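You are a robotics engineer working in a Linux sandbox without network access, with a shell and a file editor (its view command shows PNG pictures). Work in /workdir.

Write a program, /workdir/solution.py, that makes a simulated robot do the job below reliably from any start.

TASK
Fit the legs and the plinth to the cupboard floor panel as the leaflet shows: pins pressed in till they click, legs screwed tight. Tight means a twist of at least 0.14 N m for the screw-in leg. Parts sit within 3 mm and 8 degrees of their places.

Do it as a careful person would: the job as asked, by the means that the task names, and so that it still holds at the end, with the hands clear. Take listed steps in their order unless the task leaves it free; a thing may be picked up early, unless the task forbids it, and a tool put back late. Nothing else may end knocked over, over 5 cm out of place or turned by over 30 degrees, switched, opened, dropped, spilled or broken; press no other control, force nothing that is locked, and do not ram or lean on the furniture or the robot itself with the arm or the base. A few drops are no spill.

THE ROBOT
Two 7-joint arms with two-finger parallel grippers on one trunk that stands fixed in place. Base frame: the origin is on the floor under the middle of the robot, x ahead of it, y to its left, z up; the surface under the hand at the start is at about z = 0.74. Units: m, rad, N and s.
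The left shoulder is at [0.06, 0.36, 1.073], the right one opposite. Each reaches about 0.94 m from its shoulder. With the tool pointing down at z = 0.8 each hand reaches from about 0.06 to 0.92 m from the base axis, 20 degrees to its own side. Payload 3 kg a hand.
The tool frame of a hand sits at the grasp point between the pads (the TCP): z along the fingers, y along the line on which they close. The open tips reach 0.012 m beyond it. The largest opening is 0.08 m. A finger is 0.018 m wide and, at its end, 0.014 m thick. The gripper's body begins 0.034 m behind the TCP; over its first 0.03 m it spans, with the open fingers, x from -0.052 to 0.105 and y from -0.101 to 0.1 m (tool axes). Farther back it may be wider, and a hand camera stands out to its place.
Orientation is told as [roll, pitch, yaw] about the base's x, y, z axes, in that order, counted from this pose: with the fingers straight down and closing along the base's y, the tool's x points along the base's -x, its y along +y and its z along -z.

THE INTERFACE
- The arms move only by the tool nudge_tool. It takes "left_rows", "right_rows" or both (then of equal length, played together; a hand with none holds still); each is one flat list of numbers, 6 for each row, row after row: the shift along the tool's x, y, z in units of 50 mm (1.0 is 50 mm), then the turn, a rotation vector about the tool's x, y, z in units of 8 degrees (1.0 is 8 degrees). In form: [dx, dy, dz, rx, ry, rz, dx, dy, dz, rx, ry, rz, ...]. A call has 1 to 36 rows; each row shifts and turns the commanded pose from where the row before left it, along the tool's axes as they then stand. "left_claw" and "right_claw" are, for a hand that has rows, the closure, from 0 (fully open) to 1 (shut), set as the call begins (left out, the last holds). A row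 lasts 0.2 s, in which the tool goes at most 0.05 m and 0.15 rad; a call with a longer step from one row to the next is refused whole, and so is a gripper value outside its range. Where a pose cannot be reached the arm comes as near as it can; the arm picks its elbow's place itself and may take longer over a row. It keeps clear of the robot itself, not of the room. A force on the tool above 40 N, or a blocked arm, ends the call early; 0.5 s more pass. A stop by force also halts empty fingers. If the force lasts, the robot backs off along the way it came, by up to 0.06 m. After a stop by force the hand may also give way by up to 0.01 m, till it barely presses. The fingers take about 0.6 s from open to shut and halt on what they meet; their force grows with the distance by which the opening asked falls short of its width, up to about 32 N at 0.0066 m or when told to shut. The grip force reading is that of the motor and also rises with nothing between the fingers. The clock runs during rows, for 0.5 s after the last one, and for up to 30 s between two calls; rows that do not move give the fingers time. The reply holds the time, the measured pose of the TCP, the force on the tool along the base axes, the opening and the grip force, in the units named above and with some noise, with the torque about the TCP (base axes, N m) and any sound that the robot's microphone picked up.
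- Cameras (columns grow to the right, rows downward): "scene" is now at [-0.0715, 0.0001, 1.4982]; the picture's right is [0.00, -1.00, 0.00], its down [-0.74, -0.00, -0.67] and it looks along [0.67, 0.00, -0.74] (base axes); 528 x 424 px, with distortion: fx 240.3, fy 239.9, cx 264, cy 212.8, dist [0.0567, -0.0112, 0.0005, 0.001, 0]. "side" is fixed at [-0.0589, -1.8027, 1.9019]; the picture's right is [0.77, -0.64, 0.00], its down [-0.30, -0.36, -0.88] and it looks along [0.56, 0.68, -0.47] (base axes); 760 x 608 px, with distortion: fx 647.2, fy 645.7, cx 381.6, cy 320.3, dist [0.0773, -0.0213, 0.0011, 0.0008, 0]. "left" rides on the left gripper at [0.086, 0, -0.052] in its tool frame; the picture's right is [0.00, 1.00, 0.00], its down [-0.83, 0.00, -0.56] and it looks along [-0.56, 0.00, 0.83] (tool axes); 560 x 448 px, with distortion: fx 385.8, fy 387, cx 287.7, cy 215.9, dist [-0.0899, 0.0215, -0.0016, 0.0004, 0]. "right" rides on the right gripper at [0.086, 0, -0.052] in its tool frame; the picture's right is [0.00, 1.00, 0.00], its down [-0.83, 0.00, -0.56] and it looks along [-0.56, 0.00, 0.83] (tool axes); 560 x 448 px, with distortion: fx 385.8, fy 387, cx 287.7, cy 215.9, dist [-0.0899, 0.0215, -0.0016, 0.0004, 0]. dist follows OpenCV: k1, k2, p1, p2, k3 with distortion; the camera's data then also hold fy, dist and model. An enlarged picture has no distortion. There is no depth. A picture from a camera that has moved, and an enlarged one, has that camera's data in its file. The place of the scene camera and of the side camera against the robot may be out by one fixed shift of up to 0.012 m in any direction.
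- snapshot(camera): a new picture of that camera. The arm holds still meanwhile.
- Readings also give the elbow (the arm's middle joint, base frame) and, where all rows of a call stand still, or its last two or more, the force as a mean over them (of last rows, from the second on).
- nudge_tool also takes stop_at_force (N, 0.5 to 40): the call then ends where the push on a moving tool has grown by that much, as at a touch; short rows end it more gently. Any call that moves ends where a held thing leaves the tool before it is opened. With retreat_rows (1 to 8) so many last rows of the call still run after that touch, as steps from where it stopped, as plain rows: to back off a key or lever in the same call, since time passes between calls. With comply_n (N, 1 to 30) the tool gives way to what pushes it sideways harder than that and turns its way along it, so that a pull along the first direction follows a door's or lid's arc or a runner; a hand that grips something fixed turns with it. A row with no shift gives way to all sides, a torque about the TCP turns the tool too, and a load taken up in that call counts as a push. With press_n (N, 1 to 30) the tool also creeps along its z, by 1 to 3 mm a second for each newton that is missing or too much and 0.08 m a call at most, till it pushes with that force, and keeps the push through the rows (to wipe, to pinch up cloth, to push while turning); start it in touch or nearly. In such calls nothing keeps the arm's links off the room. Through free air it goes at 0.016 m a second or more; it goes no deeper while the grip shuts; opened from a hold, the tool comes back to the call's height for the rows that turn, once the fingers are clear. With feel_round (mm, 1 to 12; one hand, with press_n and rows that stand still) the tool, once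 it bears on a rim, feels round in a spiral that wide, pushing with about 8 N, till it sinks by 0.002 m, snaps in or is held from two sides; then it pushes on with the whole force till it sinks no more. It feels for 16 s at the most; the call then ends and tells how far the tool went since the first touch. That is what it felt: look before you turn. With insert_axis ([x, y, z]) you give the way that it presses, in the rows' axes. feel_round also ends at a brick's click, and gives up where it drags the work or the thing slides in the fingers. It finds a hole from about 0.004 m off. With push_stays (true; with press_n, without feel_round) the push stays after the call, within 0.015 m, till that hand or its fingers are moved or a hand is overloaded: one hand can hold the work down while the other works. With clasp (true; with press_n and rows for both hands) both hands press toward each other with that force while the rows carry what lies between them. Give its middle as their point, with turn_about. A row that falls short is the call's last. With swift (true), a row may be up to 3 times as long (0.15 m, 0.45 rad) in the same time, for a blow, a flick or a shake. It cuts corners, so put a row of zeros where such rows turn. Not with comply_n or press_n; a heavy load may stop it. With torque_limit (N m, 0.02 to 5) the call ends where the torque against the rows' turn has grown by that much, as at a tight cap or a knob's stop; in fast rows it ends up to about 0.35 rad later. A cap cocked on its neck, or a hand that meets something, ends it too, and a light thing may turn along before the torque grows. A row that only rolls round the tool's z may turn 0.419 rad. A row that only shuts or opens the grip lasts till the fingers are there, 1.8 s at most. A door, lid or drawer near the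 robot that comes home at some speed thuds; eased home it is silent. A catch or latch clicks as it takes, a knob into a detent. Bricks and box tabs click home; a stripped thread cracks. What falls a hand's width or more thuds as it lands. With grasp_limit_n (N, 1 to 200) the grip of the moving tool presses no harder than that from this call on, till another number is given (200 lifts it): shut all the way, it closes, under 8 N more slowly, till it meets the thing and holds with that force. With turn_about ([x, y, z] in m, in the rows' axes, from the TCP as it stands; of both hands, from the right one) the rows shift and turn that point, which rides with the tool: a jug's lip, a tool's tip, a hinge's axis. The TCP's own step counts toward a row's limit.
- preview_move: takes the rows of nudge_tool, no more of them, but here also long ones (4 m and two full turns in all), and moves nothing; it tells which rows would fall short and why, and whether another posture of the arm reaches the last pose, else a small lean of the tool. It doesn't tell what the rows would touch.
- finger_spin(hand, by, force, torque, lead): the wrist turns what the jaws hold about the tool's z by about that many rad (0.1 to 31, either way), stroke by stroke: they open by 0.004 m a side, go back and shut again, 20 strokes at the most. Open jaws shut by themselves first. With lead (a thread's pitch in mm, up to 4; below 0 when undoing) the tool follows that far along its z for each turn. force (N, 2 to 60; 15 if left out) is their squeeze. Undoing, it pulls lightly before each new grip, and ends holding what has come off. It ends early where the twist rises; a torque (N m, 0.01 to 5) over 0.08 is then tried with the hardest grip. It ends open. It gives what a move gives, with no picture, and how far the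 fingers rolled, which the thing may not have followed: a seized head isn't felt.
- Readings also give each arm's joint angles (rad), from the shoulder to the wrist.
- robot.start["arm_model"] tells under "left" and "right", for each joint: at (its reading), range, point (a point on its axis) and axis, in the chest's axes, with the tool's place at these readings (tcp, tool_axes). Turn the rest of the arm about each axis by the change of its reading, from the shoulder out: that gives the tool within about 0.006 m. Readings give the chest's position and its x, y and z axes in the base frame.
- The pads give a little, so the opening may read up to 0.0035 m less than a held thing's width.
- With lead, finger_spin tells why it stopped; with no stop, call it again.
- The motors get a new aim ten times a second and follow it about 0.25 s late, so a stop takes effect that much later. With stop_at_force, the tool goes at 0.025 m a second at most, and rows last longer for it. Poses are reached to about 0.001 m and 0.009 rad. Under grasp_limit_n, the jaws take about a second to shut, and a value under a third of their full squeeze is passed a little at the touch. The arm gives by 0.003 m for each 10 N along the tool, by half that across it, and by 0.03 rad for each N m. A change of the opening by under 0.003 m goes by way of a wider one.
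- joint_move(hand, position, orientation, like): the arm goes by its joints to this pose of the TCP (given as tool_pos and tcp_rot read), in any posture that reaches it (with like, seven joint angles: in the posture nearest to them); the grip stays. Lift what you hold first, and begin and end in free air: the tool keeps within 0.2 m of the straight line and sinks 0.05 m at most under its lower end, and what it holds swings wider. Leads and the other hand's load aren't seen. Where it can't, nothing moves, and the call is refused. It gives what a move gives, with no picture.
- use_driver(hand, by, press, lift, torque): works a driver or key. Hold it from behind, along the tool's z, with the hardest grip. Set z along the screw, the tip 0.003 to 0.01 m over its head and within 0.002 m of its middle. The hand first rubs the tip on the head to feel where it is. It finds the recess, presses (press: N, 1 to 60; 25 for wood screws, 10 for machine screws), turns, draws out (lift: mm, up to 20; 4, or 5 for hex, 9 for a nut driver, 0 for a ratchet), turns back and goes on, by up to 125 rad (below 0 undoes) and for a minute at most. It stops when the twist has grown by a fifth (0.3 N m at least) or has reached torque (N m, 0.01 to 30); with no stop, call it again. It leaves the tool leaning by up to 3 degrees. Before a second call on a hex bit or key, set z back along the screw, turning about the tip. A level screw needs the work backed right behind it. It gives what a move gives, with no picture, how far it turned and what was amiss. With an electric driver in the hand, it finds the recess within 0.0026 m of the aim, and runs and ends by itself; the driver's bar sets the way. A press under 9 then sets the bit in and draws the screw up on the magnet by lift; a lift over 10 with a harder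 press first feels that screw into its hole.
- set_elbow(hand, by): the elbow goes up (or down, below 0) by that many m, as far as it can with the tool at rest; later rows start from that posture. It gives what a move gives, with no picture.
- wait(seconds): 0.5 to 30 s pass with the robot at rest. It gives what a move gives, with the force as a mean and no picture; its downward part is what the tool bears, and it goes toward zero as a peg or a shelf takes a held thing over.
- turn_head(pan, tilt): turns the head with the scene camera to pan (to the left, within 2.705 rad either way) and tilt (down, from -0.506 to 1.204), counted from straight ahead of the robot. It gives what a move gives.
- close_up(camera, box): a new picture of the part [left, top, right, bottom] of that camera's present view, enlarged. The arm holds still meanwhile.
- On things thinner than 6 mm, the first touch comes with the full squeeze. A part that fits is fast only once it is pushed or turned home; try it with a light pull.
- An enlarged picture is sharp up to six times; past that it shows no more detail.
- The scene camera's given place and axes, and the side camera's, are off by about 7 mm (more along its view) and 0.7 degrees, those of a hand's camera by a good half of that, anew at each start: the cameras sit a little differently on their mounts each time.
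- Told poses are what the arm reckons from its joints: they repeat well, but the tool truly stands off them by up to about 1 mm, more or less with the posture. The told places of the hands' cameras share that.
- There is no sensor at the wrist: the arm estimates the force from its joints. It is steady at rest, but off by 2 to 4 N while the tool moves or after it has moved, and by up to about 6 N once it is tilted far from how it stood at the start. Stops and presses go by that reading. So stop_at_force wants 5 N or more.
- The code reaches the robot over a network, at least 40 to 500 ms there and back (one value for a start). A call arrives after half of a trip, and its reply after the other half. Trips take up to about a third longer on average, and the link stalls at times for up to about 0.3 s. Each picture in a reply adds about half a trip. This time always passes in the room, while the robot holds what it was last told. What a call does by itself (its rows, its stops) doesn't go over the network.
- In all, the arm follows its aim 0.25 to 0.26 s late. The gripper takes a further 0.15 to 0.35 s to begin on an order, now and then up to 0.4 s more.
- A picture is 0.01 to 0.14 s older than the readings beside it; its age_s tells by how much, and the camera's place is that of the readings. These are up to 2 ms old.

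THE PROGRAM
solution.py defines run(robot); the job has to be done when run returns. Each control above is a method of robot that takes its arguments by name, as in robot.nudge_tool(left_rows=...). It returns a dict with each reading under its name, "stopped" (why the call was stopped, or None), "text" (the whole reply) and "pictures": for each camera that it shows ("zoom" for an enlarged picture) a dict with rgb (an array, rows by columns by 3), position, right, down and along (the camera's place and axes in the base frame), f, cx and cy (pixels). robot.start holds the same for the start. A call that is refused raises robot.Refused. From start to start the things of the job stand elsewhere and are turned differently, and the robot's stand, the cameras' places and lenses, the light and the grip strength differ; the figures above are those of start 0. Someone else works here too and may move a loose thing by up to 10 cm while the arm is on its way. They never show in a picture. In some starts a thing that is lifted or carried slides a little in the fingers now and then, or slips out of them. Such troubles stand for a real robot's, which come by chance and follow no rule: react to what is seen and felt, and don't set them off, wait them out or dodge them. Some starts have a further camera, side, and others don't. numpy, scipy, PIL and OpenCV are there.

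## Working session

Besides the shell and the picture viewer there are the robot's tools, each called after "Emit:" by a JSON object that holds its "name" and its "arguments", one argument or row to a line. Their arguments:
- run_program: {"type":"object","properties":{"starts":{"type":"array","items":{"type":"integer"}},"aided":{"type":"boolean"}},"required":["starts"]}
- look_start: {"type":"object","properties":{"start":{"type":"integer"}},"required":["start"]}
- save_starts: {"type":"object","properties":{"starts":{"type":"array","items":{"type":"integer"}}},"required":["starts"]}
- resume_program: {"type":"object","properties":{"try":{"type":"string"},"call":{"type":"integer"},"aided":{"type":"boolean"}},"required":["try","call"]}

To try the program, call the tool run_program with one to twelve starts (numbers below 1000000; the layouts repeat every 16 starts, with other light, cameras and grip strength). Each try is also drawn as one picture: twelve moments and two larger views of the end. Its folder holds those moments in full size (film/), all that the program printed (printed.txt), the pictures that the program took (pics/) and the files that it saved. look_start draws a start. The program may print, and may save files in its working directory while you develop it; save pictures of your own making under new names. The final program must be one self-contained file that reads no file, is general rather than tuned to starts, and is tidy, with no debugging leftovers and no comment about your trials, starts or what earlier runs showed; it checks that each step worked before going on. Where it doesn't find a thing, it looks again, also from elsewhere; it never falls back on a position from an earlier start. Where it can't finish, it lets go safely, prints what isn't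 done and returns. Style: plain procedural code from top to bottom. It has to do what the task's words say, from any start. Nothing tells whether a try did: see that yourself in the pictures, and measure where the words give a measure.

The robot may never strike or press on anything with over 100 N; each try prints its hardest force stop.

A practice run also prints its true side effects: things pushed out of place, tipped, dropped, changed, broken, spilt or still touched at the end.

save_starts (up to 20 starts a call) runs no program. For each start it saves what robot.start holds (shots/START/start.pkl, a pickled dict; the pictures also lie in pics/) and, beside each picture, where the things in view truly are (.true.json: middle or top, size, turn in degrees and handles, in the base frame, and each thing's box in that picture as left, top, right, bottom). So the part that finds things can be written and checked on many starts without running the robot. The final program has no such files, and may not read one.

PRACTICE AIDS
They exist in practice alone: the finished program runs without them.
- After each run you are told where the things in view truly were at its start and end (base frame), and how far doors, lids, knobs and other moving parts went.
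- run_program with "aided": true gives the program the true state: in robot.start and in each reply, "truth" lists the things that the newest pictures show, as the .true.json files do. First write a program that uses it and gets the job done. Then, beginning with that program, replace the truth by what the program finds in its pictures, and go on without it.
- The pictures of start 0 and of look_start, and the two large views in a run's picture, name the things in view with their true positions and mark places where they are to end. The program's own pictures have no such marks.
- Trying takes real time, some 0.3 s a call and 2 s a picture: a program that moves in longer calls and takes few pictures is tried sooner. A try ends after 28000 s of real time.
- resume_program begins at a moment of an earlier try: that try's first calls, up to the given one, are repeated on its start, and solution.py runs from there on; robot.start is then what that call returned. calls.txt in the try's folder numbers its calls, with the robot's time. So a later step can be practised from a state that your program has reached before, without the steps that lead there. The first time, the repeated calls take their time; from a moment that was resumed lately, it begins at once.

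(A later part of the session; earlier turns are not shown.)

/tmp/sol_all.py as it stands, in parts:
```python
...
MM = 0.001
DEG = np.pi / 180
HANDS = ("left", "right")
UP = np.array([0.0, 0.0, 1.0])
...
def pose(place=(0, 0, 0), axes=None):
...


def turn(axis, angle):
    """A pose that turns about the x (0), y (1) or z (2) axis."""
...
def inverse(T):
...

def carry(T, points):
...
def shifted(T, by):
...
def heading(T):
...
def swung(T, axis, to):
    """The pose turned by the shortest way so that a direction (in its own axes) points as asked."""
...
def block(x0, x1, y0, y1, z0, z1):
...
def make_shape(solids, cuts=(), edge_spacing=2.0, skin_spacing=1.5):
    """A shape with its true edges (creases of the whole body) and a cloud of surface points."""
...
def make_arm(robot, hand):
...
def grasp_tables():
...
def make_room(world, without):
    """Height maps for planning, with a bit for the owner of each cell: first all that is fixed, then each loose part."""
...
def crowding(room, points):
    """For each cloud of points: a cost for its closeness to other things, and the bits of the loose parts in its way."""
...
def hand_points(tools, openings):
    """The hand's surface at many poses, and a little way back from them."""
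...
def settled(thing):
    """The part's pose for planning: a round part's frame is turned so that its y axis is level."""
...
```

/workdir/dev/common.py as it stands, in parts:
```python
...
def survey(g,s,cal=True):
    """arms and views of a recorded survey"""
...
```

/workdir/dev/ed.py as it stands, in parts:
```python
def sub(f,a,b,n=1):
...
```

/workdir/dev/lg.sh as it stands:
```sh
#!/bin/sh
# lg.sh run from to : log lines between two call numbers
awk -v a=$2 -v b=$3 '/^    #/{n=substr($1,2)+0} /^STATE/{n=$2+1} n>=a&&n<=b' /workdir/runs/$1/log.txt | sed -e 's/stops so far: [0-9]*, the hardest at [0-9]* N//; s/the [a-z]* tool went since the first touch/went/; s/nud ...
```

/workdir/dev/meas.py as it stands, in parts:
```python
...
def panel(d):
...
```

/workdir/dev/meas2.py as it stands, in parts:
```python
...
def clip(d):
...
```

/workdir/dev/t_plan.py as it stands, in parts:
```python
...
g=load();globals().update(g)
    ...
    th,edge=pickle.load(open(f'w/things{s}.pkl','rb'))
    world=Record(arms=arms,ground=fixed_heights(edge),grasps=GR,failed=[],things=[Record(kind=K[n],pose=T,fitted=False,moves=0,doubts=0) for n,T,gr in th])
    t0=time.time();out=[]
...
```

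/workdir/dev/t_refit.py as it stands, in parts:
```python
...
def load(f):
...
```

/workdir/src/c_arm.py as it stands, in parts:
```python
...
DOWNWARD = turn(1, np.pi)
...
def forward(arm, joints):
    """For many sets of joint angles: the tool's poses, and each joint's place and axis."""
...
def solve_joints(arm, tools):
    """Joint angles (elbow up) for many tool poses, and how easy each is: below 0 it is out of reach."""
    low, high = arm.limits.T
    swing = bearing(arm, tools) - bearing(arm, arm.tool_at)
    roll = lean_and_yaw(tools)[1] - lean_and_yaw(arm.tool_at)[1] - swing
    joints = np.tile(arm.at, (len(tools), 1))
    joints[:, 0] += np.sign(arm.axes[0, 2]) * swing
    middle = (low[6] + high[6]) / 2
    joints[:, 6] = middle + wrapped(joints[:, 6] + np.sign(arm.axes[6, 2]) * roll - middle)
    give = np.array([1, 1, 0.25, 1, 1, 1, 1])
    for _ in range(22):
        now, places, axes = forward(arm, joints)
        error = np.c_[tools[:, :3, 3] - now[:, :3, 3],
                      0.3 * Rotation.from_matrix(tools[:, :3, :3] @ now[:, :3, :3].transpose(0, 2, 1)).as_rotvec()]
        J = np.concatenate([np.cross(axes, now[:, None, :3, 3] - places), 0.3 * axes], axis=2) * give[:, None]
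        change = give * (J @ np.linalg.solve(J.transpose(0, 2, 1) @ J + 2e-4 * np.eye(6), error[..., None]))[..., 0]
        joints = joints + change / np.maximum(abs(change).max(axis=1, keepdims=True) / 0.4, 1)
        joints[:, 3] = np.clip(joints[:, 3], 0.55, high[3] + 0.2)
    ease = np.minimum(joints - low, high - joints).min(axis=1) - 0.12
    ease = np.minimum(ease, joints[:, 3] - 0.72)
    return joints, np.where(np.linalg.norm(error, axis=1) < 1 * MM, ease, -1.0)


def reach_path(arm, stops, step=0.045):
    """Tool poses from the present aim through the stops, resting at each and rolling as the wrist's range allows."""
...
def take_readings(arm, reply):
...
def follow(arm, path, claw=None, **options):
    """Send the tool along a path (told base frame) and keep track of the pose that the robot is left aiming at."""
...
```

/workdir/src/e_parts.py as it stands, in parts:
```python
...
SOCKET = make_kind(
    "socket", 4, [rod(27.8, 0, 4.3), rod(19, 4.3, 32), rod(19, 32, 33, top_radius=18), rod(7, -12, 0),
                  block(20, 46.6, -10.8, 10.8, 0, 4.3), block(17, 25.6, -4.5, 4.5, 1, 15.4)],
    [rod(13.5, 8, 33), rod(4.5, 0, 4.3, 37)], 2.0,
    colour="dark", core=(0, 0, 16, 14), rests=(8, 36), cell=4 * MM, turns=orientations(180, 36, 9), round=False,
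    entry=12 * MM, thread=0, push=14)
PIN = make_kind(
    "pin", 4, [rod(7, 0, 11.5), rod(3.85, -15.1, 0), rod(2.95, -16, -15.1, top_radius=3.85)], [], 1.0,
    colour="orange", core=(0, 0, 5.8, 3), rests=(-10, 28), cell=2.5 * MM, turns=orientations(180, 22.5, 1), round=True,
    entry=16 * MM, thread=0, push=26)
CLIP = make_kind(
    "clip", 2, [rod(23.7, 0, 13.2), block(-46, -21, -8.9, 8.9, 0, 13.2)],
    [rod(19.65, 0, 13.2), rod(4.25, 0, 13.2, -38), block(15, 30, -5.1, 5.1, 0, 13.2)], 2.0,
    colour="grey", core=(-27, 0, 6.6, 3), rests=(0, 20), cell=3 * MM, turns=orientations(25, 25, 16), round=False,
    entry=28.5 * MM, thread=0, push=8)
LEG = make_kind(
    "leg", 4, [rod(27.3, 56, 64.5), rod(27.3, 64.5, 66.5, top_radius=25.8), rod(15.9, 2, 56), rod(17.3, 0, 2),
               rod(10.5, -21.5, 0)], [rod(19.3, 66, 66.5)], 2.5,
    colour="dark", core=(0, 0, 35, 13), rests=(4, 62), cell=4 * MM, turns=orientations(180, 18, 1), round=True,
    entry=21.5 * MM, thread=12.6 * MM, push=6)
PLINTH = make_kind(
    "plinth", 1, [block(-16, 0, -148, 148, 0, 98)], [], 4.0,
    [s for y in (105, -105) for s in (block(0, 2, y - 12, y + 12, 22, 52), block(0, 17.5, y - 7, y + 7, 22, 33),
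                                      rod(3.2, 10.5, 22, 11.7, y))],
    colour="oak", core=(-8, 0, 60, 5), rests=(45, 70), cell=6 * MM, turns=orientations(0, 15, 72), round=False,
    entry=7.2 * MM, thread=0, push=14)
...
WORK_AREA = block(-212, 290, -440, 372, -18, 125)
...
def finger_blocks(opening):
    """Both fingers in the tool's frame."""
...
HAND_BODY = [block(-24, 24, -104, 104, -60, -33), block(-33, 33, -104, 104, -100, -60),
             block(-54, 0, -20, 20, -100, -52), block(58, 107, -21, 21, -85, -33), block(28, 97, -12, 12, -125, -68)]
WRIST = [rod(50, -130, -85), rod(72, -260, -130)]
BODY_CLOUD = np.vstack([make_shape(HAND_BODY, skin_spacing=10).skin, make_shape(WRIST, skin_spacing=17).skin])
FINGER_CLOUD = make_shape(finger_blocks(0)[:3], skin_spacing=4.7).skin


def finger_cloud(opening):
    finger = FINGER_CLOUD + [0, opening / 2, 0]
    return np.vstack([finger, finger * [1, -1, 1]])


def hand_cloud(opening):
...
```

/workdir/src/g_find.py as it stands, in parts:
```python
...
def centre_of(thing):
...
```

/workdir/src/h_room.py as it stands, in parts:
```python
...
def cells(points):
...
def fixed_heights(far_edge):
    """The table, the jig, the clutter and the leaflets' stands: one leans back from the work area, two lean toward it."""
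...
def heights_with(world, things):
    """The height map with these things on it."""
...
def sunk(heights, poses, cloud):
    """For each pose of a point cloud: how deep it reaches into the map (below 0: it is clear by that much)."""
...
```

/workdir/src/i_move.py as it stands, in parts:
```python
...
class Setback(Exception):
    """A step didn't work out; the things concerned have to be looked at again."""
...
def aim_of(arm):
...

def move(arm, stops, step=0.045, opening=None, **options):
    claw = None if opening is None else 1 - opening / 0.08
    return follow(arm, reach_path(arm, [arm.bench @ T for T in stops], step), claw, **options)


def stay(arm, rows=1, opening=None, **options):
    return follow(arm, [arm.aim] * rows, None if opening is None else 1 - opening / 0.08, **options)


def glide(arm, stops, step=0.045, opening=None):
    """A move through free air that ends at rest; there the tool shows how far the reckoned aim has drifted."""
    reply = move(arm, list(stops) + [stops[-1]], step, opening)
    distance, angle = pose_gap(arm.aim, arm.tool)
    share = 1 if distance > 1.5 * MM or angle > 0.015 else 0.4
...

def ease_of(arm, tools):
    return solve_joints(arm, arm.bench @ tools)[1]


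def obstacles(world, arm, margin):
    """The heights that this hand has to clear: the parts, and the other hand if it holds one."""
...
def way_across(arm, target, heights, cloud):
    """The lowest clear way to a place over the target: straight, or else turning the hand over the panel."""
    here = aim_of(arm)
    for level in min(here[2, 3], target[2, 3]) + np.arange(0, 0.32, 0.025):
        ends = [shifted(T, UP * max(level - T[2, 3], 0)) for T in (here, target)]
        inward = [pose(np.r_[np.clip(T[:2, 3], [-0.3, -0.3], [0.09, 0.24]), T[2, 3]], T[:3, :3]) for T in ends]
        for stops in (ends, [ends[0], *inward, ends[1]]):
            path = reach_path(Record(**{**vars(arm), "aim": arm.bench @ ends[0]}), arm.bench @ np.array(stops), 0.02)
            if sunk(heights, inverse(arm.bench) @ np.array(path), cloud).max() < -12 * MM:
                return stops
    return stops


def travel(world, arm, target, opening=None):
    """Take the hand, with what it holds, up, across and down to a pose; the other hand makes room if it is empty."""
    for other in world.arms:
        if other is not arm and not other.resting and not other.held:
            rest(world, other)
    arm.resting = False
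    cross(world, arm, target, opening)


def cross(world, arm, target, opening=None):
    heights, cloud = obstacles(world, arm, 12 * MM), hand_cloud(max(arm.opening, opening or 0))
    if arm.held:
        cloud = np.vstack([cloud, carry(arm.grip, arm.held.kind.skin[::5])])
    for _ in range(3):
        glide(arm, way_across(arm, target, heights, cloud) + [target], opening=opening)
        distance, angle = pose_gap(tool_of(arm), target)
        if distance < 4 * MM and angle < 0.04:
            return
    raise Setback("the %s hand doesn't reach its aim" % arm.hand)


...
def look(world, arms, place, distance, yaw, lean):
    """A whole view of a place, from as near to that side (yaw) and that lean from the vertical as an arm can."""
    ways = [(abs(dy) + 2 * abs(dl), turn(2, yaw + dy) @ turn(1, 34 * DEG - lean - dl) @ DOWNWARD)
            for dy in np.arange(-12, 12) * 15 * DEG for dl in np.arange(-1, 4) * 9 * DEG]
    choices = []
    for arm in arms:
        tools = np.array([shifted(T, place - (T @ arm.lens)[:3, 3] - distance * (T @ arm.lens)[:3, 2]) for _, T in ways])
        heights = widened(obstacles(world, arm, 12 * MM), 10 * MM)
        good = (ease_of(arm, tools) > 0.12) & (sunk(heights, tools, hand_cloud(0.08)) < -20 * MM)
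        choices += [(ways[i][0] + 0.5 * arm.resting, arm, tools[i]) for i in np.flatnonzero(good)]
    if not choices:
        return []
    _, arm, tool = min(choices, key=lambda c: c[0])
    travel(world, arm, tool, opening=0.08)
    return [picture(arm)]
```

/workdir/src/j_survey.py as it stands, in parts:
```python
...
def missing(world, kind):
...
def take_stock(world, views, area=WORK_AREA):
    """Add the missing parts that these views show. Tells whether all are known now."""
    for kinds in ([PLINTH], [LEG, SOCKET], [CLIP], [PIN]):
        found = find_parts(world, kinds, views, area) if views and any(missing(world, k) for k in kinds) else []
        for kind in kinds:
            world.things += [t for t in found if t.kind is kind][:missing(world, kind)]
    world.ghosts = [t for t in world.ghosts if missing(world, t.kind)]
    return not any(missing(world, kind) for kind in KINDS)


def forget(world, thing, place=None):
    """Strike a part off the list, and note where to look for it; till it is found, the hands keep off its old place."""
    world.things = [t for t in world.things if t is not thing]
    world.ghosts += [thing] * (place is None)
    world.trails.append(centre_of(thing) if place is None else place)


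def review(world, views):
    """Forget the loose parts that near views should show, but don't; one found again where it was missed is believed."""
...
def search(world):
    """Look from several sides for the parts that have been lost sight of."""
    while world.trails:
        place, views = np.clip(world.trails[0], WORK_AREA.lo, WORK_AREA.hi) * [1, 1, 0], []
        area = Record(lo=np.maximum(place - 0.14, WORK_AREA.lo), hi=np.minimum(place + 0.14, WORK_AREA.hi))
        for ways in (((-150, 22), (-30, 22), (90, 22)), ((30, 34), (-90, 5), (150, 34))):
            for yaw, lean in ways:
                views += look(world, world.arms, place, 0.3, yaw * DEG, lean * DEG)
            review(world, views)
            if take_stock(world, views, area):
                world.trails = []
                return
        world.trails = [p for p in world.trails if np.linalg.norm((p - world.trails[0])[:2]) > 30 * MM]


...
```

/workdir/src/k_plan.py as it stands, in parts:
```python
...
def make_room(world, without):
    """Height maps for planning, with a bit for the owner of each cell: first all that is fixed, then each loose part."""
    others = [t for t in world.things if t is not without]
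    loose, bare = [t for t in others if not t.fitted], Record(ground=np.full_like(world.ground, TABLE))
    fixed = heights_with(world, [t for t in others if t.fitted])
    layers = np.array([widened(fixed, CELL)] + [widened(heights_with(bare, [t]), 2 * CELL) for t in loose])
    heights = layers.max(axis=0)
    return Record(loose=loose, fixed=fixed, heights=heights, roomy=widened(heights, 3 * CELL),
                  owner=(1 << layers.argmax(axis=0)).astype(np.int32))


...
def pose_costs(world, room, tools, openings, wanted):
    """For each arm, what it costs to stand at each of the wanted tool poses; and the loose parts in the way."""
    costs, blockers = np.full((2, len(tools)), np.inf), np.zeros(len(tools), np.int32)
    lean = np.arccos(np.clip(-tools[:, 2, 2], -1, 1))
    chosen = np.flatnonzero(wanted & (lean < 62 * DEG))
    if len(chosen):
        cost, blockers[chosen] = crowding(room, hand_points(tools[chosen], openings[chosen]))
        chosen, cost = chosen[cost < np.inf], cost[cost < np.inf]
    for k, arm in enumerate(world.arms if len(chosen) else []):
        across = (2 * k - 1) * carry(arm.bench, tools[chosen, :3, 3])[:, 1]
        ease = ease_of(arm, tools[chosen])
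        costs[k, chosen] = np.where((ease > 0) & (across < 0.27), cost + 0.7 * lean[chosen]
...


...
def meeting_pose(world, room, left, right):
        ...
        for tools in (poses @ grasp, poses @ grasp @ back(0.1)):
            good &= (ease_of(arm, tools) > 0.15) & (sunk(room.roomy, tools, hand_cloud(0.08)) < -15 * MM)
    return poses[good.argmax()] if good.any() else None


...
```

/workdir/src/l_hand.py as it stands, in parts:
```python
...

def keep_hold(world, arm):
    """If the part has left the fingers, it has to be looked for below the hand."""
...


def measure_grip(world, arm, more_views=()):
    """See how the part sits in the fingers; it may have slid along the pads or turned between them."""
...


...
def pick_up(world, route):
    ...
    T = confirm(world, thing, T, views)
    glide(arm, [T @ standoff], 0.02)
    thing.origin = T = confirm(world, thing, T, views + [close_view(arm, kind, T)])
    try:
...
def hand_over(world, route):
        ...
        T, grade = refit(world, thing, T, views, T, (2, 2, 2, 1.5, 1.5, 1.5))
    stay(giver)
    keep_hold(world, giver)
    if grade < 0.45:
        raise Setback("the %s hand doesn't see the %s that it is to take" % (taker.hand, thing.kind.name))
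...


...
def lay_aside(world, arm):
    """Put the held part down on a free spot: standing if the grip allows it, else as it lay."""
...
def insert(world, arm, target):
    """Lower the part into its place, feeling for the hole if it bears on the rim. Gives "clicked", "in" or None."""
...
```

```bash
cd /workdir; python - <<'E'
import json,glob,collections
T=collections.defaultdict(list)
for s in range(16):
    seen=set()
    for f in glob.glob(f'/workdir/shots/{s}/pics/*.true.json'):
        d=json.load(open(f))
        for t in d['things']:
            k=(t['name'],tuple(t.get('centre',t.get('top',[0]))))
            if k in seen: continue
            seen.add(k); T[t['name']].append((s,t))
for n,l in T.items():
    if n in('leg socket','grey ring clip','short oak plinth','orange locking pin','screw-in leg'): continue
    print(n,len(l),l[0][1].get('size'),set(tuple(t.get('foot_top_z',[])) for s,t in l), [(s,t.get('centre')) for s,t in l if s==0])
E
dev/lg.sh 019_start16 245 300 160 | grep -v "^#" | head -20
```

```text
oil bottle 6 [0.082, 0.034, 0.026] {(0.74, 0.766)} [(0, [0.62, -0.403, 0.753])]
repair wax 9 [0.052, 0.052, 0.023] {(0.74, 0.763)} []
peg carton 9 [0.066, 0.044, 0.026] {(0.74, 0.766)} []
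touch-up pen 1 [0.092, 0.019, 0.017] {(0.74, 0.757)} []
STATE 245
ROUTE leg (-131.4,-304.9,9.0 t0.5 y94.6) right c4.1 tool (-131.4,-304.9,71.0 t0.0 y110.0) mis0 w54 PARK -> (140.0,-340.0,4.3 t0.0 y120.0) real 577 cpu 96
 refit leg grade 0.73 (-131.8,-304.2,9.6 t0.1 y-2.3) moved [-0.4 0.7 0.6 -0. 0.1 -2.3]
 refit leg grade 0.71 (-131.7,-303.9,9.8 t0.2 y-0.3) moved [ 0. 0.3 0.2 0.1 -0.3 2. ]
 refit leg grade 0.72 (-131.9,-302.8,71.9 t0.1 y-0.3) moved [ 0.3 0.8 -0.2 0.3 0.1 -0. ]
 refit leg grade 0.73 (-132.1,-302.6,72.0 t0.3 y-0.2) moved [ 0.5 0.9 -0.4 0.5 0.1 -0.1]
 grip [ 0.3 0.5 61.7] axis [ -0.1 0.5 -100. ]
 refit leg grade 0.81 (141.4,-340.5,21.0 t0.1 y119.9) moved [ 0.1 0.1 -0.2 0.1 0. -0. ]
 refit leg grade 0.81 (141.4,-340.5,21.0 t0.2 y119.9) moved [ 0. 0.1 -0.2 0.1 0. 0. ]
 grip [ 0.5 0.5 61.5] axis [ -0.2 0.6 -100. ]
 refit leg grade 0.77 (141.7,-340.2,5.3 t0.3 y120.0) moved [ 1.8 -0.1 1. -0.2 0.2 0. ]
STATE 263
ROUTE pin (-126.3,-360.4,-1.4 t0.9 y-7.8) right c2.6 tool (-126.3,-360.4,14.6 t0.0 y-130.0) mis0 w13 -> (24.5,-105.0,4.3 t0.0 y-50.0) real 602 cpu 99
 refit pin grade 0.95 (-126.5,-360.0,-1.3 t0.1 y0.0) moved [-0.1 0.3 0.1 -0. -0.1 0. ]
 refit pin grade 0.94 (-126.5,-359.9,-1.5 t0.3 y0.0) moved [ 0. 0.2 -0.2 0.3 -0.1 0. ]
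 refit pin grade 0.94 (-126.3,-359.2,60.0 t1.5 y-0.1) moved [-0.1 0.7 0.4 -0.1 -1.3 0. ]
 refit pin grade 0.94 (-126.2,-359.1,59.9 t3.4 y-0.4) moved [ 0.3 0.7 0.4 -0.2 -3.1 0.3]
 grip [-0.2 0.7 16.2] axis [ 2.2 -0.2 -100. ]
 refit pin grade 0.83 (24.7,-104.8,32.5 t0.8 y-49.9) moved [ 0.1 0.1 -0.1 -0. -0.7 -0. ]
 refit pin grade 0.82 (24.1,-104.8,32.8 t2.3 y-50.1) moved [ 1.1 0.2 -0.4 0.1 -2.2 0.2]
```

```bash
cd /workdir/dev; export OMP_NUM_THREADS=1 OPENBLAS_NUM_THREADS=1; cat sh.py; python sh.py 019_start16 p221-226
```

```text
import sys,glob,os
from mont import mont
def PICS(run):
    calls=[int(l.split()[0]) for l in open(f'/workdir/runs/{run}/calls.txt') if 'close_up' in l]
    files=sorted(glob.glob(f'/workdir/runs/{run}/pics/*_zoom.png'),key=lambda f:int(os.path.basename(f).split('_')[0]))
    assert len(calls)==len(files),(len(calls),len(files))
    return {c:f[:-4] for c,f in zip(calls,files)}
if __name__=='__main__':
  fs=[]
  for a in sys.argv[1:]:
    if 'start' in a: run=a;continue
    raw=a[0]=='p';a=a.lstrip('p');lo,hi=map(int,(a+'-'+a).split('-')[:2])
    if raw: fs+=[f+'.png' for c,f in PICS(run).items() if lo<=c<=hi]
    else: fs+=[f for f in sorted(glob.glob(f'/workdir/runs/{run}/dbg/*.jpg')) if lo<=int(f.split('/')[-1].split('_')[0])<=hi]
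  mont(fs,'/workdir/v/o.png',cols=min(4,len(fs)),rot=False,scale=0.6 if len(fs)>3 else 0.8)
```

View /workdir/v/o.png

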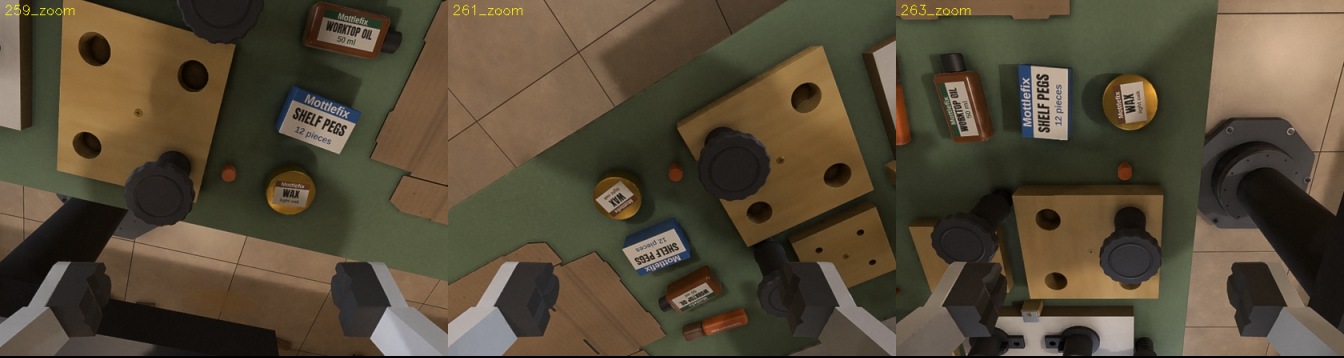

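```bash
cd /workdir; python - <<'E'
import cv2,numpy as np
a=cv2.imread('shots/0/pics/000_scene.png'); b=cv2.imread('shots/0/pics/000_side.png') 
print(a.shape,b.shape)
A=cv2.resize(a[130:400,60:470],None,fx=2.2,fy=2.2,interpolation=cv2.INTER_CUBIC)
B=cv2.resize(b[130:400,150:450],None,fx=2.2,fy=2.2,interpolation=cv2.INTER_CUBIC)
cv2.imwrite('v/o.png',np.hstack([A,B]))
E
cat dev/m_hand.py
```

```text
(424, 528, 3) (608, 760, 3)
from common import *
g=load();globals().update(g)
arms,V=survey(g,3)
L=pickle.load(open('../runs/010_start3/log.pkl','rb'))
def mk(i):
    a=arms[L[i][1]];a.opening=L[i][3];v=make_view(a,L[i][2]);v.o=L[i][3]*500;return v
def fingers(o,x=9,t=14,z0=-7,z1=12): return [block(-x,x,*sorted((s*o,s*(o+t))),z0,z1) for s in (1,-1)]
def upper(o): return [block(-x,x,*sorted((s*(o+a),s*(o+t))),z0,z1) for s in (1,-1) for x,a,t,z0,z1 in ((10,6,20,-16,-7),(10.5,10,26,-34,-16))]
palm=[block(-32,32,-102,102,-100,-34),block(-52,-30,-18,18,-75,-34),block(68,105,-18,18,-80,-34)]
ims=[]
V[3].o=40
for v in (mk(10),V[3],mk(2)):
    ims.append(overlay(g,v,[(make_shape(fingers(v.o),edge_spacing=0.3,skin_spacing=50),v.tool),(make_shape(upper(v.o),edge_spacing=0.5,skin_spacing=50),v.tool)],gain=1.6))
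for a,b in ((15,16),(16,15),(20,19)):
    v,w=mk(a),mk(b)
    ims.append(overlay(g,v,[(make_shape(fingers(w.o),edge_spacing=0.5,skin_spacing=50),w.tool),(make_shape(upper(w.o),edge_spacing=0.5,skin_spacing=50),w.tool),(make_shape(palm,edge_spacing=1,skin_spacing=50),w.tool)],gain=1.2))
mont(ims,'../v/a.png',cols=3,rot=False)
```

View /workdir/v/o.png

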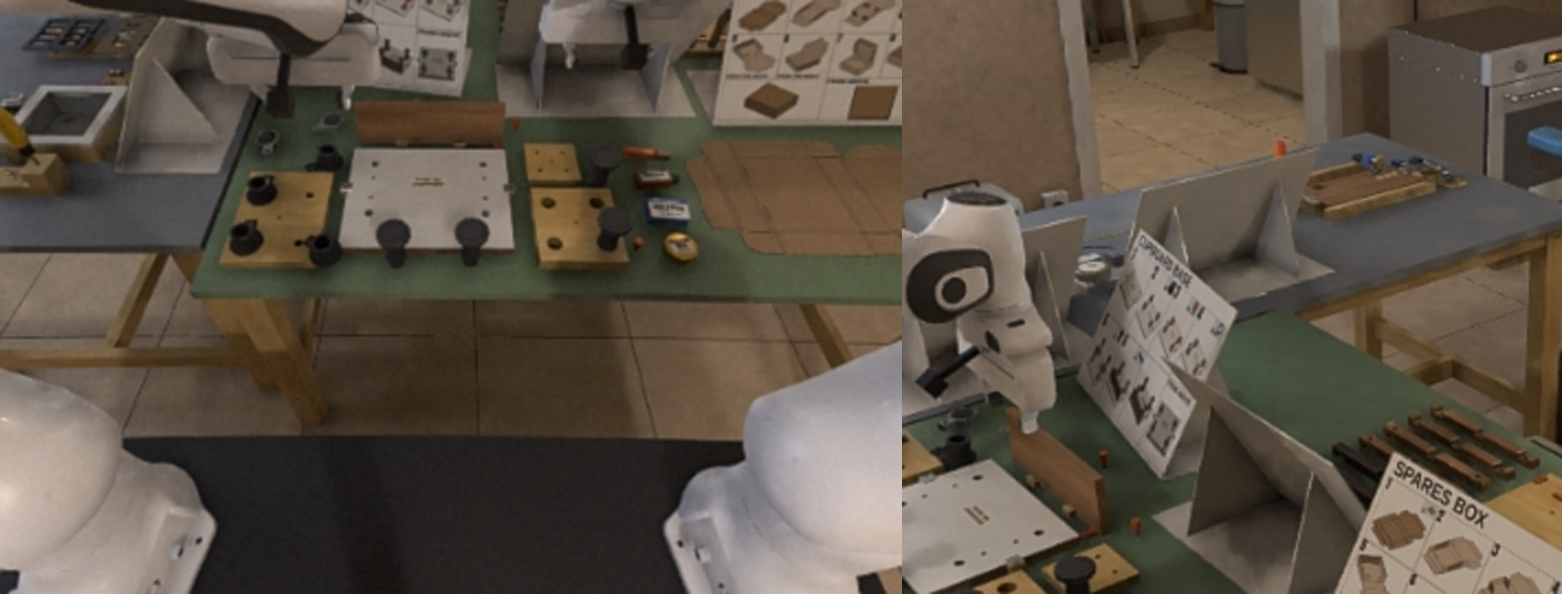

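```bash
cd /workdir; cp -r src /tmp/src_019b; cat > /tmp/e1.py <<'E'
import sys;sys.path.insert(0,'/workdir/dev')
from ed import sub
sub('src/e_parts.py','''             block(-54, 0, -20, 20, -100, -52), block(58''','''             block(-54, 0, -25, 25, -100, -42), block(58''')
sub('src/e_parts.py','''FINGER_CLOUD = make_shape(finger_blocks(0)[:3], skin_spacing=4.7).skin
''','''FINGER_CLOUD = make_shape(finger_blocks(0)[:3], skin_spacing=4.7).skin

# The forearm's underside: balls along it and along the wrist's cross axis.
FOREARM = np.array([(0, -80), (0, -30), (0, 30), (0, 80), (70, -75), (70, 0), (70, 75), (150, -45), (150, 45)]) * MM
BALL = 52 * MM * np.array([(turn(2, way) @ turn(1, lean))[:3, 2] for lean, count in ((np.pi, 1), (2.3, 6), (1.6, 7))
                           for way in np.arange(count) * 2 * np.pi / count])
''')
sub('src/c_arm.py','''    ease = np.minimum(ease, joints[:, 3] - 0.72)
''','''    ease = np.min([ease, joints[:, 3] - 0.72, joints[:, 5] - 0.15], axis=0)
''')
sub('src/c_arm.py','''    """Joint angles (elbow up) for many tool poses, and how easy each is: below 0 it is out of reach."""''',
'''    """Joint angles (elbow up, wrist not flipped) for many tool poses, and how easy each is: below 0 it is too hard."""''')
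sub('src/i_move.py','''def move(arm, stops, step=0.045, opening=None, **options):
    claw = None if opening is None else 1 - opening / 0.08
    return follow(arm, reach_path(arm, [arm.bench @ T for T in stops], step), claw, **options)


def stay(arm, rows=1, opening=None, **options):
    return follow(arm, [arm.aim] * rows, None if opening is None else 1 - opening / 0.08, **options)


def glide(arm, stops, step=0.045, opening=None):
    """A move through free air that ends at rest; there the tool shows how far the reckoned aim has drifted."""
    reply = move(arm, list(stops) + [stops[-1]], step, opening)
''','''def slipped(arm):
    return arm.held and arm.opening < arm.width - 4 * MM


def drive(arm, path, opening, **options):
    reply = follow(arm, path, None if opening is None else 1 - opening / 0.08, **options)
    if slipped(arm):
        raise Setback("a %s has slipped out of the %s hand" % (arm.held.kind.name, arm.hand))
    return reply


def move(arm, stops, step=0.045, opening=None, **options):
    return drive(arm, reach_path(arm, [arm.bench @ T for T in stops], step), opening, **options)


def stay(arm, rows=1, opening=None, **options):
    return drive(arm, [arm.aim] * rows, opening, **options)


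def glide(arm, stops, step=0.045, opening=None, **options):
    """A move through free air that ends at rest; there the tool shows how far the reckoned aim has drifted."""
    reply = move(arm, list(stops) + [stops[-1]], step, opening, **options)
''')
sub('src/i_move.py','''def ease_of(arm, tools):
    return solve_joints(arm, arm.bench @ tools)[1]
''','''def ease_of(arm, tools, heights):
    """How easy these poses are for the arm; below 0 they are too hard, or the forearm would touch something."""
    joints, ease = solve_joints(arm, arm.bench @ tools)
    _, places, axes = forward(arm, joints)
    centres = places[:, None, 4] + FOREARM @ np.stack([-axes[:, 4], axes[:, 5]], axis=1)
    points = carry(inverse(arm.bench), centres).astype(np.float32)[:, :, None] + BALL.astype(np.float32)
    return np.where((heights.take(cells(points)) > points[..., 2]).any(axis=(1, 2)), -1, ease)
''')
sub('src/i_move.py','''    """The lowest clear way to a place over the target: straight, or else turning the hand over the panel."""
    here = aim_of(arm)
    for level in min(here[2, 3], target[2, 3]) + np.arange(0, 0.32, 0.025):
        ends = [shifted(T, UP * max(level - T[2, 3], 0)) for T in (here, target)]
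        inward = [pose(np.r_[np.clip(T[:2, 3], [-0.3, -0.3], [0.09, 0.24]), T[2, 3]], T[:3, :3]) for T in ends]
        for stops in (ends, [ends[0], *inward, ends[1]]):
            path = reach_path(Record(**{**vars(arm), "aim": arm.bench @ ends[0]}), arm.bench @ np.array(stops), 0.02)
            if sunk(heights, inverse(arm.bench) @ np.array(path), cloud).max() < -12 * MM:
                return stops
    return stops
''','''    """The lowest clear way to a place over the target: straight, or else turning the hand over the panel."""
    here, ways = aim_of(arm), []
    for level in min(here[2, 3], target[2, 3]) + np.arange(0, 0.32, 0.025):
        ends = [shifted(T, UP * max(level - T[2, 3], 0)) for T in (here, target)]
        inward = [pose(np.r_[np.clip(T[:2, 3], [-0.3, -0.3], [0.09, 0.24]), T[2, 3]], T[:3, :3]) for T in ends]
        for between in ([], inward, [swung(T, UP, -UP) for T in inward]):
            stops = [ends[0], *between, ends[1]]
            path = reach_path(Record(**{**vars(arm), "aim": arm.bench @ ends[0]}), arm.bench @ np.array(stops), 0.02)
            path = inverse(arm.bench) @ np.array(path)
            fault = max(sunk(heights, path, cloud).max() + 12 * MM, 0)
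            if fault or ease_of(arm, path[::2], heights).min() < -0.1:
                ways.append((fault, stops))
            else:
                return stops
    return min(ways, key=lambda way: way[0])[1]


def unwind(arm):
    """Bring an arm whose wrist has flipped back into its usual posture, high over the bench."""
    glide(arm, [shifted(aim_of(arm), (0.3 - aim_of(arm)[2, 3]) * UP)])
    tool = pose([0.5, 0.25 if arm.hand == "left" else -0.25, 1.1]) @ DOWNWARD
    like = solve_joints(arm, tool[None])[0][0]
    take_readings(arm, arm.robot.joint_move(hand=arm.hand, position=tool[:3, 3].tolist(), orientation=[0, 0, 0],
                                            like=like.tolist()))
    arm.aim = arm.tool
''')
sub('src/i_move.py','''    heights, cloud = obstacles(world, arm, 12 * MM), hand_cloud(max(arm.opening, opening or 0))
    if arm.held:
        cloud = np.vstack([cloud, carry(arm.grip, arm.held.kind.skin[::5])])
    for _ in range(3):
        glide(arm, way_across(arm, target, heights, cloud) + [target], opening=opening)
''','''    """Go to a pose by a way that clears the known things, and a leg wherever it may have been put."""
    heights = np.maximum(obstacles(world, arm, 12 * MM), np.float32(65 * MM))
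    cloud = hand_cloud(max(arm.opening, opening or 0))
    if arm.held:
        cloud = np.vstack([cloud, carry(arm.grip, arm.held.kind.skin[::5])])
    for _ in range(3):
        if arm.joints[5] < -0.2 or abs(arm.joints[4]) > 2.6:
            unwind(arm)
        glide(arm, way_across(arm, target, heights, cloud) + [target], opening=opening)
''')
sub('src/i_move.py','''(ease_of(arm, tools) > 0.12)''','''(ease_of(arm, tools, heights) > 0.12)''')
sub('src/k_plan.py','''ease = ease_of(arm, tools[chosen])''','''ease = ease_of(arm, tools[chosen], room.roomy)''')
sub('src/k_plan.py','''(ease_of(arm, tools) > 0.15)''','''(ease_of(arm, tools, room.roomy) > 0.15)''')
sub('src/k_plan.py','''    fixed = heights_with(world, [t for t in others if t.fitted])''','''    fixed = heights_with(world, [t for t in others if t.fitted] + world.ghosts)''')
sub('src/j_survey.py','''    world.ghosts = [t for t in world.ghosts if missing(world, t.kind)]
''','''    world.ghosts = [g for g in world.ghosts if missing(world, g.kind) and not any(
        t.kind is g.kind and np.linalg.norm(centre_of(t) - centre_of(g)) < t.kind.radius for t in world.things)]
''')
sub('src/j_survey.py','''def forget(world, thing, place=None):
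    """Strike a part off the list, and note where to look for it; till it is found, the hands keep off its old place."""
    world.things = [t for t in world.things if t is not thing]
    world.ghosts += [thing] * (place is None)
    world.trails.append(centre_of(thing) if place is None else place)
''','''def forget(world, thing, dropped=False):
    """Strike a part off the list, and note where to look for it; till it is found, the hands keep off its old place."""
    world.things = [t for t in world.things if t is not thing]
    world.ghosts += [] if dropped else [thing]
    world.trails.append(thing)
''')
sub('src/j_survey.py','''        place, views = np.clip(world.trails[0], WORK_AREA.lo, WORK_AREA.hi) * [1, 1, 0], []
        area = Record(lo=np.maximum(place - 0.14, WORK_AREA.lo), hi=np.minimum(place + 0.14, WORK_AREA.hi))
        for ways in (((-150, 22), (-30, 22), (90, 22)), ((30, 34), (-90, 5), (150, 34))):
            for yaw, lean in ways:
                views += look(world, world.arms, place, 0.3, yaw * DEG, lean * DEG)
            review(world, views)
            if take_stock(world, views, area):
                world.trails = []
                return
        world.trails = [p for p in world.trails if np.linalg.norm((p - world.trails[0])[:2]) > 30 * MM]
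''','''        place, views = np.clip(centre_of(world.trails[0]), WORK_AREA.lo, WORK_AREA.hi) * [1, 1, 0], []
        reach = 0.12 + world.trails[0].kind.radius
        area = Record(lo=np.maximum(place - reach, WORK_AREA.lo), hi=np.minimum(place + reach, WORK_AREA.hi))
        for ways in (((-150, 22), (-30, 22), (90, 22)), ((30, 34), (-90, 5), (150, 34))):
            for yaw, lean in ways:
                views += look(world, world.arms, place, 0.15 + reach, yaw * DEG, lean * DEG)
            review(world, views)
            if take_stock(world, views, area):
                world.trails = []
                return
        world.trails = [t for t in world.trails[1:] if missing(world, t.kind)]
''')
s=open('src/l_hand.py').read()
a=s.index('def keep_hold');b=s.index('def measure_grip')
s=s[:a]+s[b:]
s=s.replace('''        if arm.held:
            keep_hold(world, arm)
            lay_aside(world, arm)
''','''        if slipped(arm):
            forget(world, arm.held, dropped=True)
            arm.held = None
        if arm.held:
            lay_aside(world, arm)
''').replace('''    stay(giver)
    keep_hold(world, giver)
''','''    stay(giver)
''')
import re
s=re.sub(r' *keep_hold\(world, arm\)\n','',s)
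s=s.replace('''    glide(arm, [T @ standoff], 0.02)
''','''    glide(arm, [T @ standoff], 0.02, stop_at_force=12)
''')
open('src/l_hand.py','w').write(s)
E
python /tmp/e1.py; grep -n keep_hold src/*; sed -i 's/failed=\[\],things/failed=[],ghosts=[],things/' dev/t_plan.py; cd dev;  export OMP_NUM_THREADS=1 OPENBLAS_NUM_THREADS=1; ls w/things*; (python t_plan.py 16 17 18 19 20 21 22 23 > /tmp/p1.txt 2>&1 & python t_plan.py 24 25 26 27 28 29 30 31 > /tmp/p2.txt 2>&1; wait); cat /tmp/p1.txt /tmp/p2.txt
```

```text
w/things16.pkl
w/things17.pkl
w/things18.pkl
w/things19.pkl
w/things20.pkl
w/things21.pkl
w/things22.pkl
w/things23.pkl
w/things24.pkl
w/things25.pkl
w/things26.pkl
w/things27.pkl
w/things28.pkl
w/things29.pkl
w/things30.pkl
w/things31.pkl
16 35s pin(244,33 t2)L c3.0 lean14 mis14 w13; leg(-131,-304 t0)R c4.4 lean0 mis0 w54 PARK(139,-339,4 t0); pin(-125,-360 t2)R c2.6 lean0 mis0 w13; plinth(154,0 t0)L c6.1 lean0 mis0 w16 PARK(-59,259,-1 t0); pin(123,-138 t91)R c10.6 lean0 mis89 w13 PARK(140,-140,-10 t91); pin(140,-140 t91)R c5.3 lean0 mis90 w7 HAND; clip(137,334 t0)L c3.3 lean30 mis29 w47
17 44s leg(40,-166 t1)R c3.8 lean0 mis0 w54 PARK(-160,0,4 t0); pin(65,-103 t25)R c5.2 lean5 mis29 w13 PARK(0,-40,16 t0); leg(169,-320 t1)R c3.4 lean0 mis0 w54 PARK(100,-339,4 t0); pin(195,-222 t1)R c2.9 lean0 mis0 w13; plinth(154,0 t0)L c6.0 lean19 mis19 w16 PARK(-59,259,-1 t0); pin(204,17 t1)L c7.6 lean29 mis29 w13 PARK(80,40,16 t0); clip(225,317 t1)L c5.9 lean14 mis14 w47 PARK(48,20,0 t0)
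18 30s pin(-195,-406 t1)R c3.5 lean15 mis14 w13; pin(-178,-153 t1)R c7.9 lean59 mis59 w13 PARK(-120,0,16 t0); plinth(154,0 t0)L c4.4 lean0 mis0 w16 PARK(-59,259,-1 t0)
19 24s pin(-125,-300 t1)R c3.1 lean0 mis0 w13; pin(-171,-80 t0)R c10.2 lean59 mis59 w13 PARK(-80,-220,24 t0); plinth(154,0 t0)L c7.8 lean19 mis19 w16 PARK(-59,259,-1 t0); pin(203,-107 t2)R c5.6 lean14 mis14 w13; clip(111,241 t0)L c3.3 lean14 mis14 w47; clip(222,213 t0)L c3.5 lean14 mis14 w47
20 26s pin(-189,-194 t1)R c3.8 lean14 mis14 w13; leg(-131,-304 t0)R c4.1 lean0 mis0 w54 PARK(139,-339,4 t0); plinth(155,0 t0)R c4.6 lean0 mis0 w16 PARK(-59,259,-1 t0); pin(214,61 t1)R c3.3 lean15 mis14 w13; pin(102,-175 t90)R c10.5 lean0 mis90 w7 HAND; plinth(-59,259 t0)L c7.1 lean0 mis0 w16 PARK(-40,260,-1 t0); STUCK clip
21 24s leg(-69,-167 t40)R c8.5 lean40 mis0 w54 PARK(-80,-240,30 t0); pin(12,-191 t1)R c2.8 lean0 mis0 w13; pin(190,-205 t90)R c11.3 lean0 mis89 w13 PARK(80,-200,5 t90); pin(80,-200 t90)R c5.3 lean0 mis90 w7 HAND; clip(180,331 t0)L c6.9 lean15 mis14 w69 PARK(74,250,-17 t0); plinth(219,21 t0)L c5.1 lean24 mis19 w16
22 29s leg(-45,-169 t75)R c6.1 lean17 mis59 w54 PARK(-119,-260,30 t0); socket(-13,349 t17)L c4.5 lean2 mis14 w38 PARK(84,231,-5 t0); pin(152,-182 t1)L c4.9 lean15 mis14 w13; plinth(154,0 t0)L c6.4 lean0 mis0 w16 PARK(-40,240,-1 t0); pin(224,-84 t1)L c5.0 lean15 mis14 w13; plinth(-40,240 t0)L c8.4 lean0 mis0 w16 PARK(180,80,-17 t0)
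23 24s socket(-10,367 t15)L c3.0 lean15 mis0 w38; pin(224,-50 t4)R c2.7 lean4 mis0 w13; pin(-113,-361 t1)R c9.3 lean29 mis29 w13 PARK(-20,-320,24 t0); pin(-20,-320 t0)R c3.6 lean14 mis14 w13
24 23s pin(38,-159 t1)R c4.6 lean15 mis14 w13; clip(92,316 t0)L c5.8 lean14 mis14 w47 PARK(105,269,-17 t0)
25 37s leg(-150,-147 t0)R c5.3 lean0 mis0 w54 PARK(20,-340,4 t0); leg(-76,-167 t75)R c8.3 lean60 mis14 w54 PARK(-59,-280,30 t0); pin(-196,-265 t2)R c4.1 lean0 mis0 w13; pin(166,-215 t1)R c5.5 lean15 mis14 w13; plinth(154,0 t0)L c3.6 lean0 mis0 w16 PARK(-40,240,-1 t0)
26 43s socket(-176,-30 t1)R c4.2 lean29 mis29 w38; pin(184,-216 t1)R c2.6 lean0 mis0 w13; pin(104,-345 t1)R c2.6 lean0 mis0 w13; leg(56,-169 t1)R c3.8 lean0 mis0 w54 PARK(-160,0,4 t0); pin(-22,-363 t2)R c3.6 lean14 mis14 w13; plinth(154,0 t0)L c7.8 lean19 mis19 w16 PARK(-59,259,-1 t0); pin(255,-68 t1)R c9.0 lean45 mis44 w13 PARK(80,-40,16 t0); pin(80,-40 t0)R c3.7 lean14 mis14 w13; clip(113,287 t0)L c6.1 lean14 mis14 w47 PARK(60,8,0 t0)
27 18s socket(119,74 t10)L c3.1 lean20 mis29 w38; clip(206,298 t2)L c3.3 lean14 mis14 w47; clip(98,183 t0)L c7.5 lean0 mis0 w47
28 32s pin(159,-260 t1)R c3.3 lean15 mis14 w13; leg(-41,-218 t0)R c4.2 lean0 mis0 w54 PARK(80,-239,20 t0); leg(-131,-217 t0)R c6.0 lean0 mis0 w54 PARK(100,-339,4 t0); pin(-98,-175 t93)R c11.8 lean2 mis89 w7 PARK(-160,-140,-9 t93); pin(-160,-140 t93)R c5.9 lean2 mis90 w7 HAND; STUCK clip; leg(-131,-304 t1)R c4.1 lean0 mis0 w54 PARK(-99,-239,30 t0); plinth(154,0 t0)L c3.2 lean21 mis19 w16
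29 32s pin(-188,-155 t0)R c7.0 lean29 mis29 w13 PARK(-60,-40,16 t0); plinth(154,0 t0)R c4.6 lean0 mis0 w16 PARK(-40,240,-1 t0); pin(121,-5 t91)R c10.9 lean1 mis90 w13 PARK(80,-40,8 t91); pin(80,-40 t91)L c8.4 lean1 mis90 w7 HAND; clip(258,90 t0)L c10.8 lean30 mis29 w69 PARK(28,0,0 t0)
30 25s socket(200,319 t0)L c3.4 lean14 mis14 w38; pin(-150,-90 t2)L c3.0 lean0 mis0 w13; plinth(154,0 t0)L c7.1 lean0 mis0 w16 PARK(-59,259,-1 t0); pin(209,-80 t1)R c3.5 lean15 mis14 w13; leg(-41,-218 t0)R c3.9 lean0 mis0 w54 PARK(-160,0,4 t0); leg(-138,-170 t0)R c4.2 lean0 mis0 w54 PARK(140,-220,4 t0); plinth(-59,259 t0)L c8.9 lean0 mis0 w16 PARK(199,80,-17 t0)
31 29s socket(73,317 t1)L c3.6 lean14 mis14 w38; plinth(154,0 t0)L c4.5 lean0 mis0 w16 PARK(-59,259,-1 t0); pin(121,-91 t90)R c21.9 lean0 mis89 w13 PARK(80,-40,7 t90); leg(20,-171 t1)R c3.2 lean0 mis0 w54 PARK(100,-239,20 t0); pin(80,-40 t90)L c6.1 lean0 mis90 w7 HAND; clip(82,225 t0)L c4.0 lean0 mis0 w17
```

```bash
cd /workdir/dev; export OMP_NUM_THREADS=1 OPENBLAS_NUM_THREADS=1; cat > t_y.py <<'E'
from common import *
g=load();globals().update(g)
K={k.name:k for k in (SOCKET,PIN,CLIP,LEG,PLINTH)};GR=grasp_tables()
for s in (20,28):
    d=pickle.load(open(glob.glob(f'/workdir/runs/01[12]_start{s}/survey.pkl')[0],'rb'))
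    arms=[make_arm(Record(start=d['start']),h) for h in HANDS];c=pickle.load(open('cals2.pkl','rb'))[s]
    for a in arms: vars(a).update(c[a.hand])
    th,edge=pickle.load(open(f'w/things{s}.pkl','rb'))
    world=Record(arms=arms,ground=fixed_heights(edge),grasps=GR,failed=[],ghosts=[],things=[Record(kind=K[n],pose=T,fitted=False,moves=0,doubts=0) for n,T,gr in th if n=='clip'])
    for t in world.things:
        G=GR['clip'];room=make_room(world,t);tools=settled(t)@G.approach
        cost,_=crowding(room,hand_points(tools,G.opening));ok=(cost<np.inf)&(G.cost<np.inf)
        a=arms[0];j,e=solve_joints(a,a.bench@tools);e2=ease_of(a,tools,room.roomy)
        print(s,t.pose[:3,3],carry(a.bench,t.pose[:3,3]),heading(t.pose)/DEG,ok.sum(),(ok&(e>0)).sum(),(ok&(e2>0)).sum())
        i=np.flatnonzero(ok&(e>0)&(e2<0))[:3]
        _,pl,ax=forward(a,j[i])
        for k in range(len(i)): print('  ',carry(inverse(a.bench),pl[k,4]),ax[k,5],j[i[k]])
E
python t_y.py; cd ..; python - <<'E'
import cv2,numpy as np
ims=[]
for s in (4,12):
    a=cv2.imread(f'shots/{s}/pics/000_scene.png');ims.append(cv2.resize(a[60:290,20:330],None,fx=2.4,fy=2.4,interpolation=cv2.INTER_CUBIC))
cv2.imwrite('v/o.png',np.hstack(ims))
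E
```

```text
20 [ 0.1899  0.2358 -0.0171] [0.7812 0.1653 0.7416] 147.4421641617688 161 107 103
   [0.0489 0.3023 0.1644] [0.7814 0.4024 0.4769] [ 0.2157  0.9518  0.0016  1.5749 -0.9758  0.2067 -1.8731]
   [0.0478 0.3022 0.1667] [0.7825 0.3997 0.4774] [ 0.2157  0.944   0.0022  1.5831 -0.9786  0.207  -1.8702]
   [0.0513 0.2842 0.1751] [0.7907 0.3575 0.4969] [ 0.2175  0.9444  0.0361  1.5543 -1.0242  0.3372 -1.6749]
20 [ 0.2003  0.3467 -0.0172] [0.7917 0.2761 0.7413] -165.6026912285002 24 23 5
   [0.084  0.351  0.1926] [0.4664 0.8492 0.2476] [ 0.0544  0.9625  0.1     1.4662 -0.51    0.6059  1.2862]
   [0.0909 0.3442 0.1964] [0.4677 0.8459 0.2563] [ 0.064   0.9774  0.1023  1.425  -0.5126  0.6766  1.4581]
   [0.0985 0.3377 0.2001] [0.4601 0.8496 0.2577] [ 0.0729  0.9959  0.1046  1.3776 -0.503   0.7503  1.6183]
28 [ 0.086   0.2274 -0.017 ] [0.778  0.2581 0.7419] 177.42854252882717 223 156 149
   [-0.0549  0.2532  0.1748] [0.7383 0.4537 0.4991] [ 0.226   0.902  -0.1174  1.6496 -0.9218  0.2726 -1.6326]
   [-0.0491  0.2345  0.1807] [0.7292 0.4685 0.4988] [ 0.2335  0.9074 -0.0911  1.6143 -0.897   0.4025 -1.4986]
   [-0.0454  0.255   0.1814] [-0.5951  0.6304 -0.4984] [0.0932 0.9058 0.041  1.6112 0.9626 0.4142 1.4819]
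28 [ 0.2469  0.1969 -0.0172] [0.939  0.2277 0.7418] -28.048958752950682 104 0 0
```

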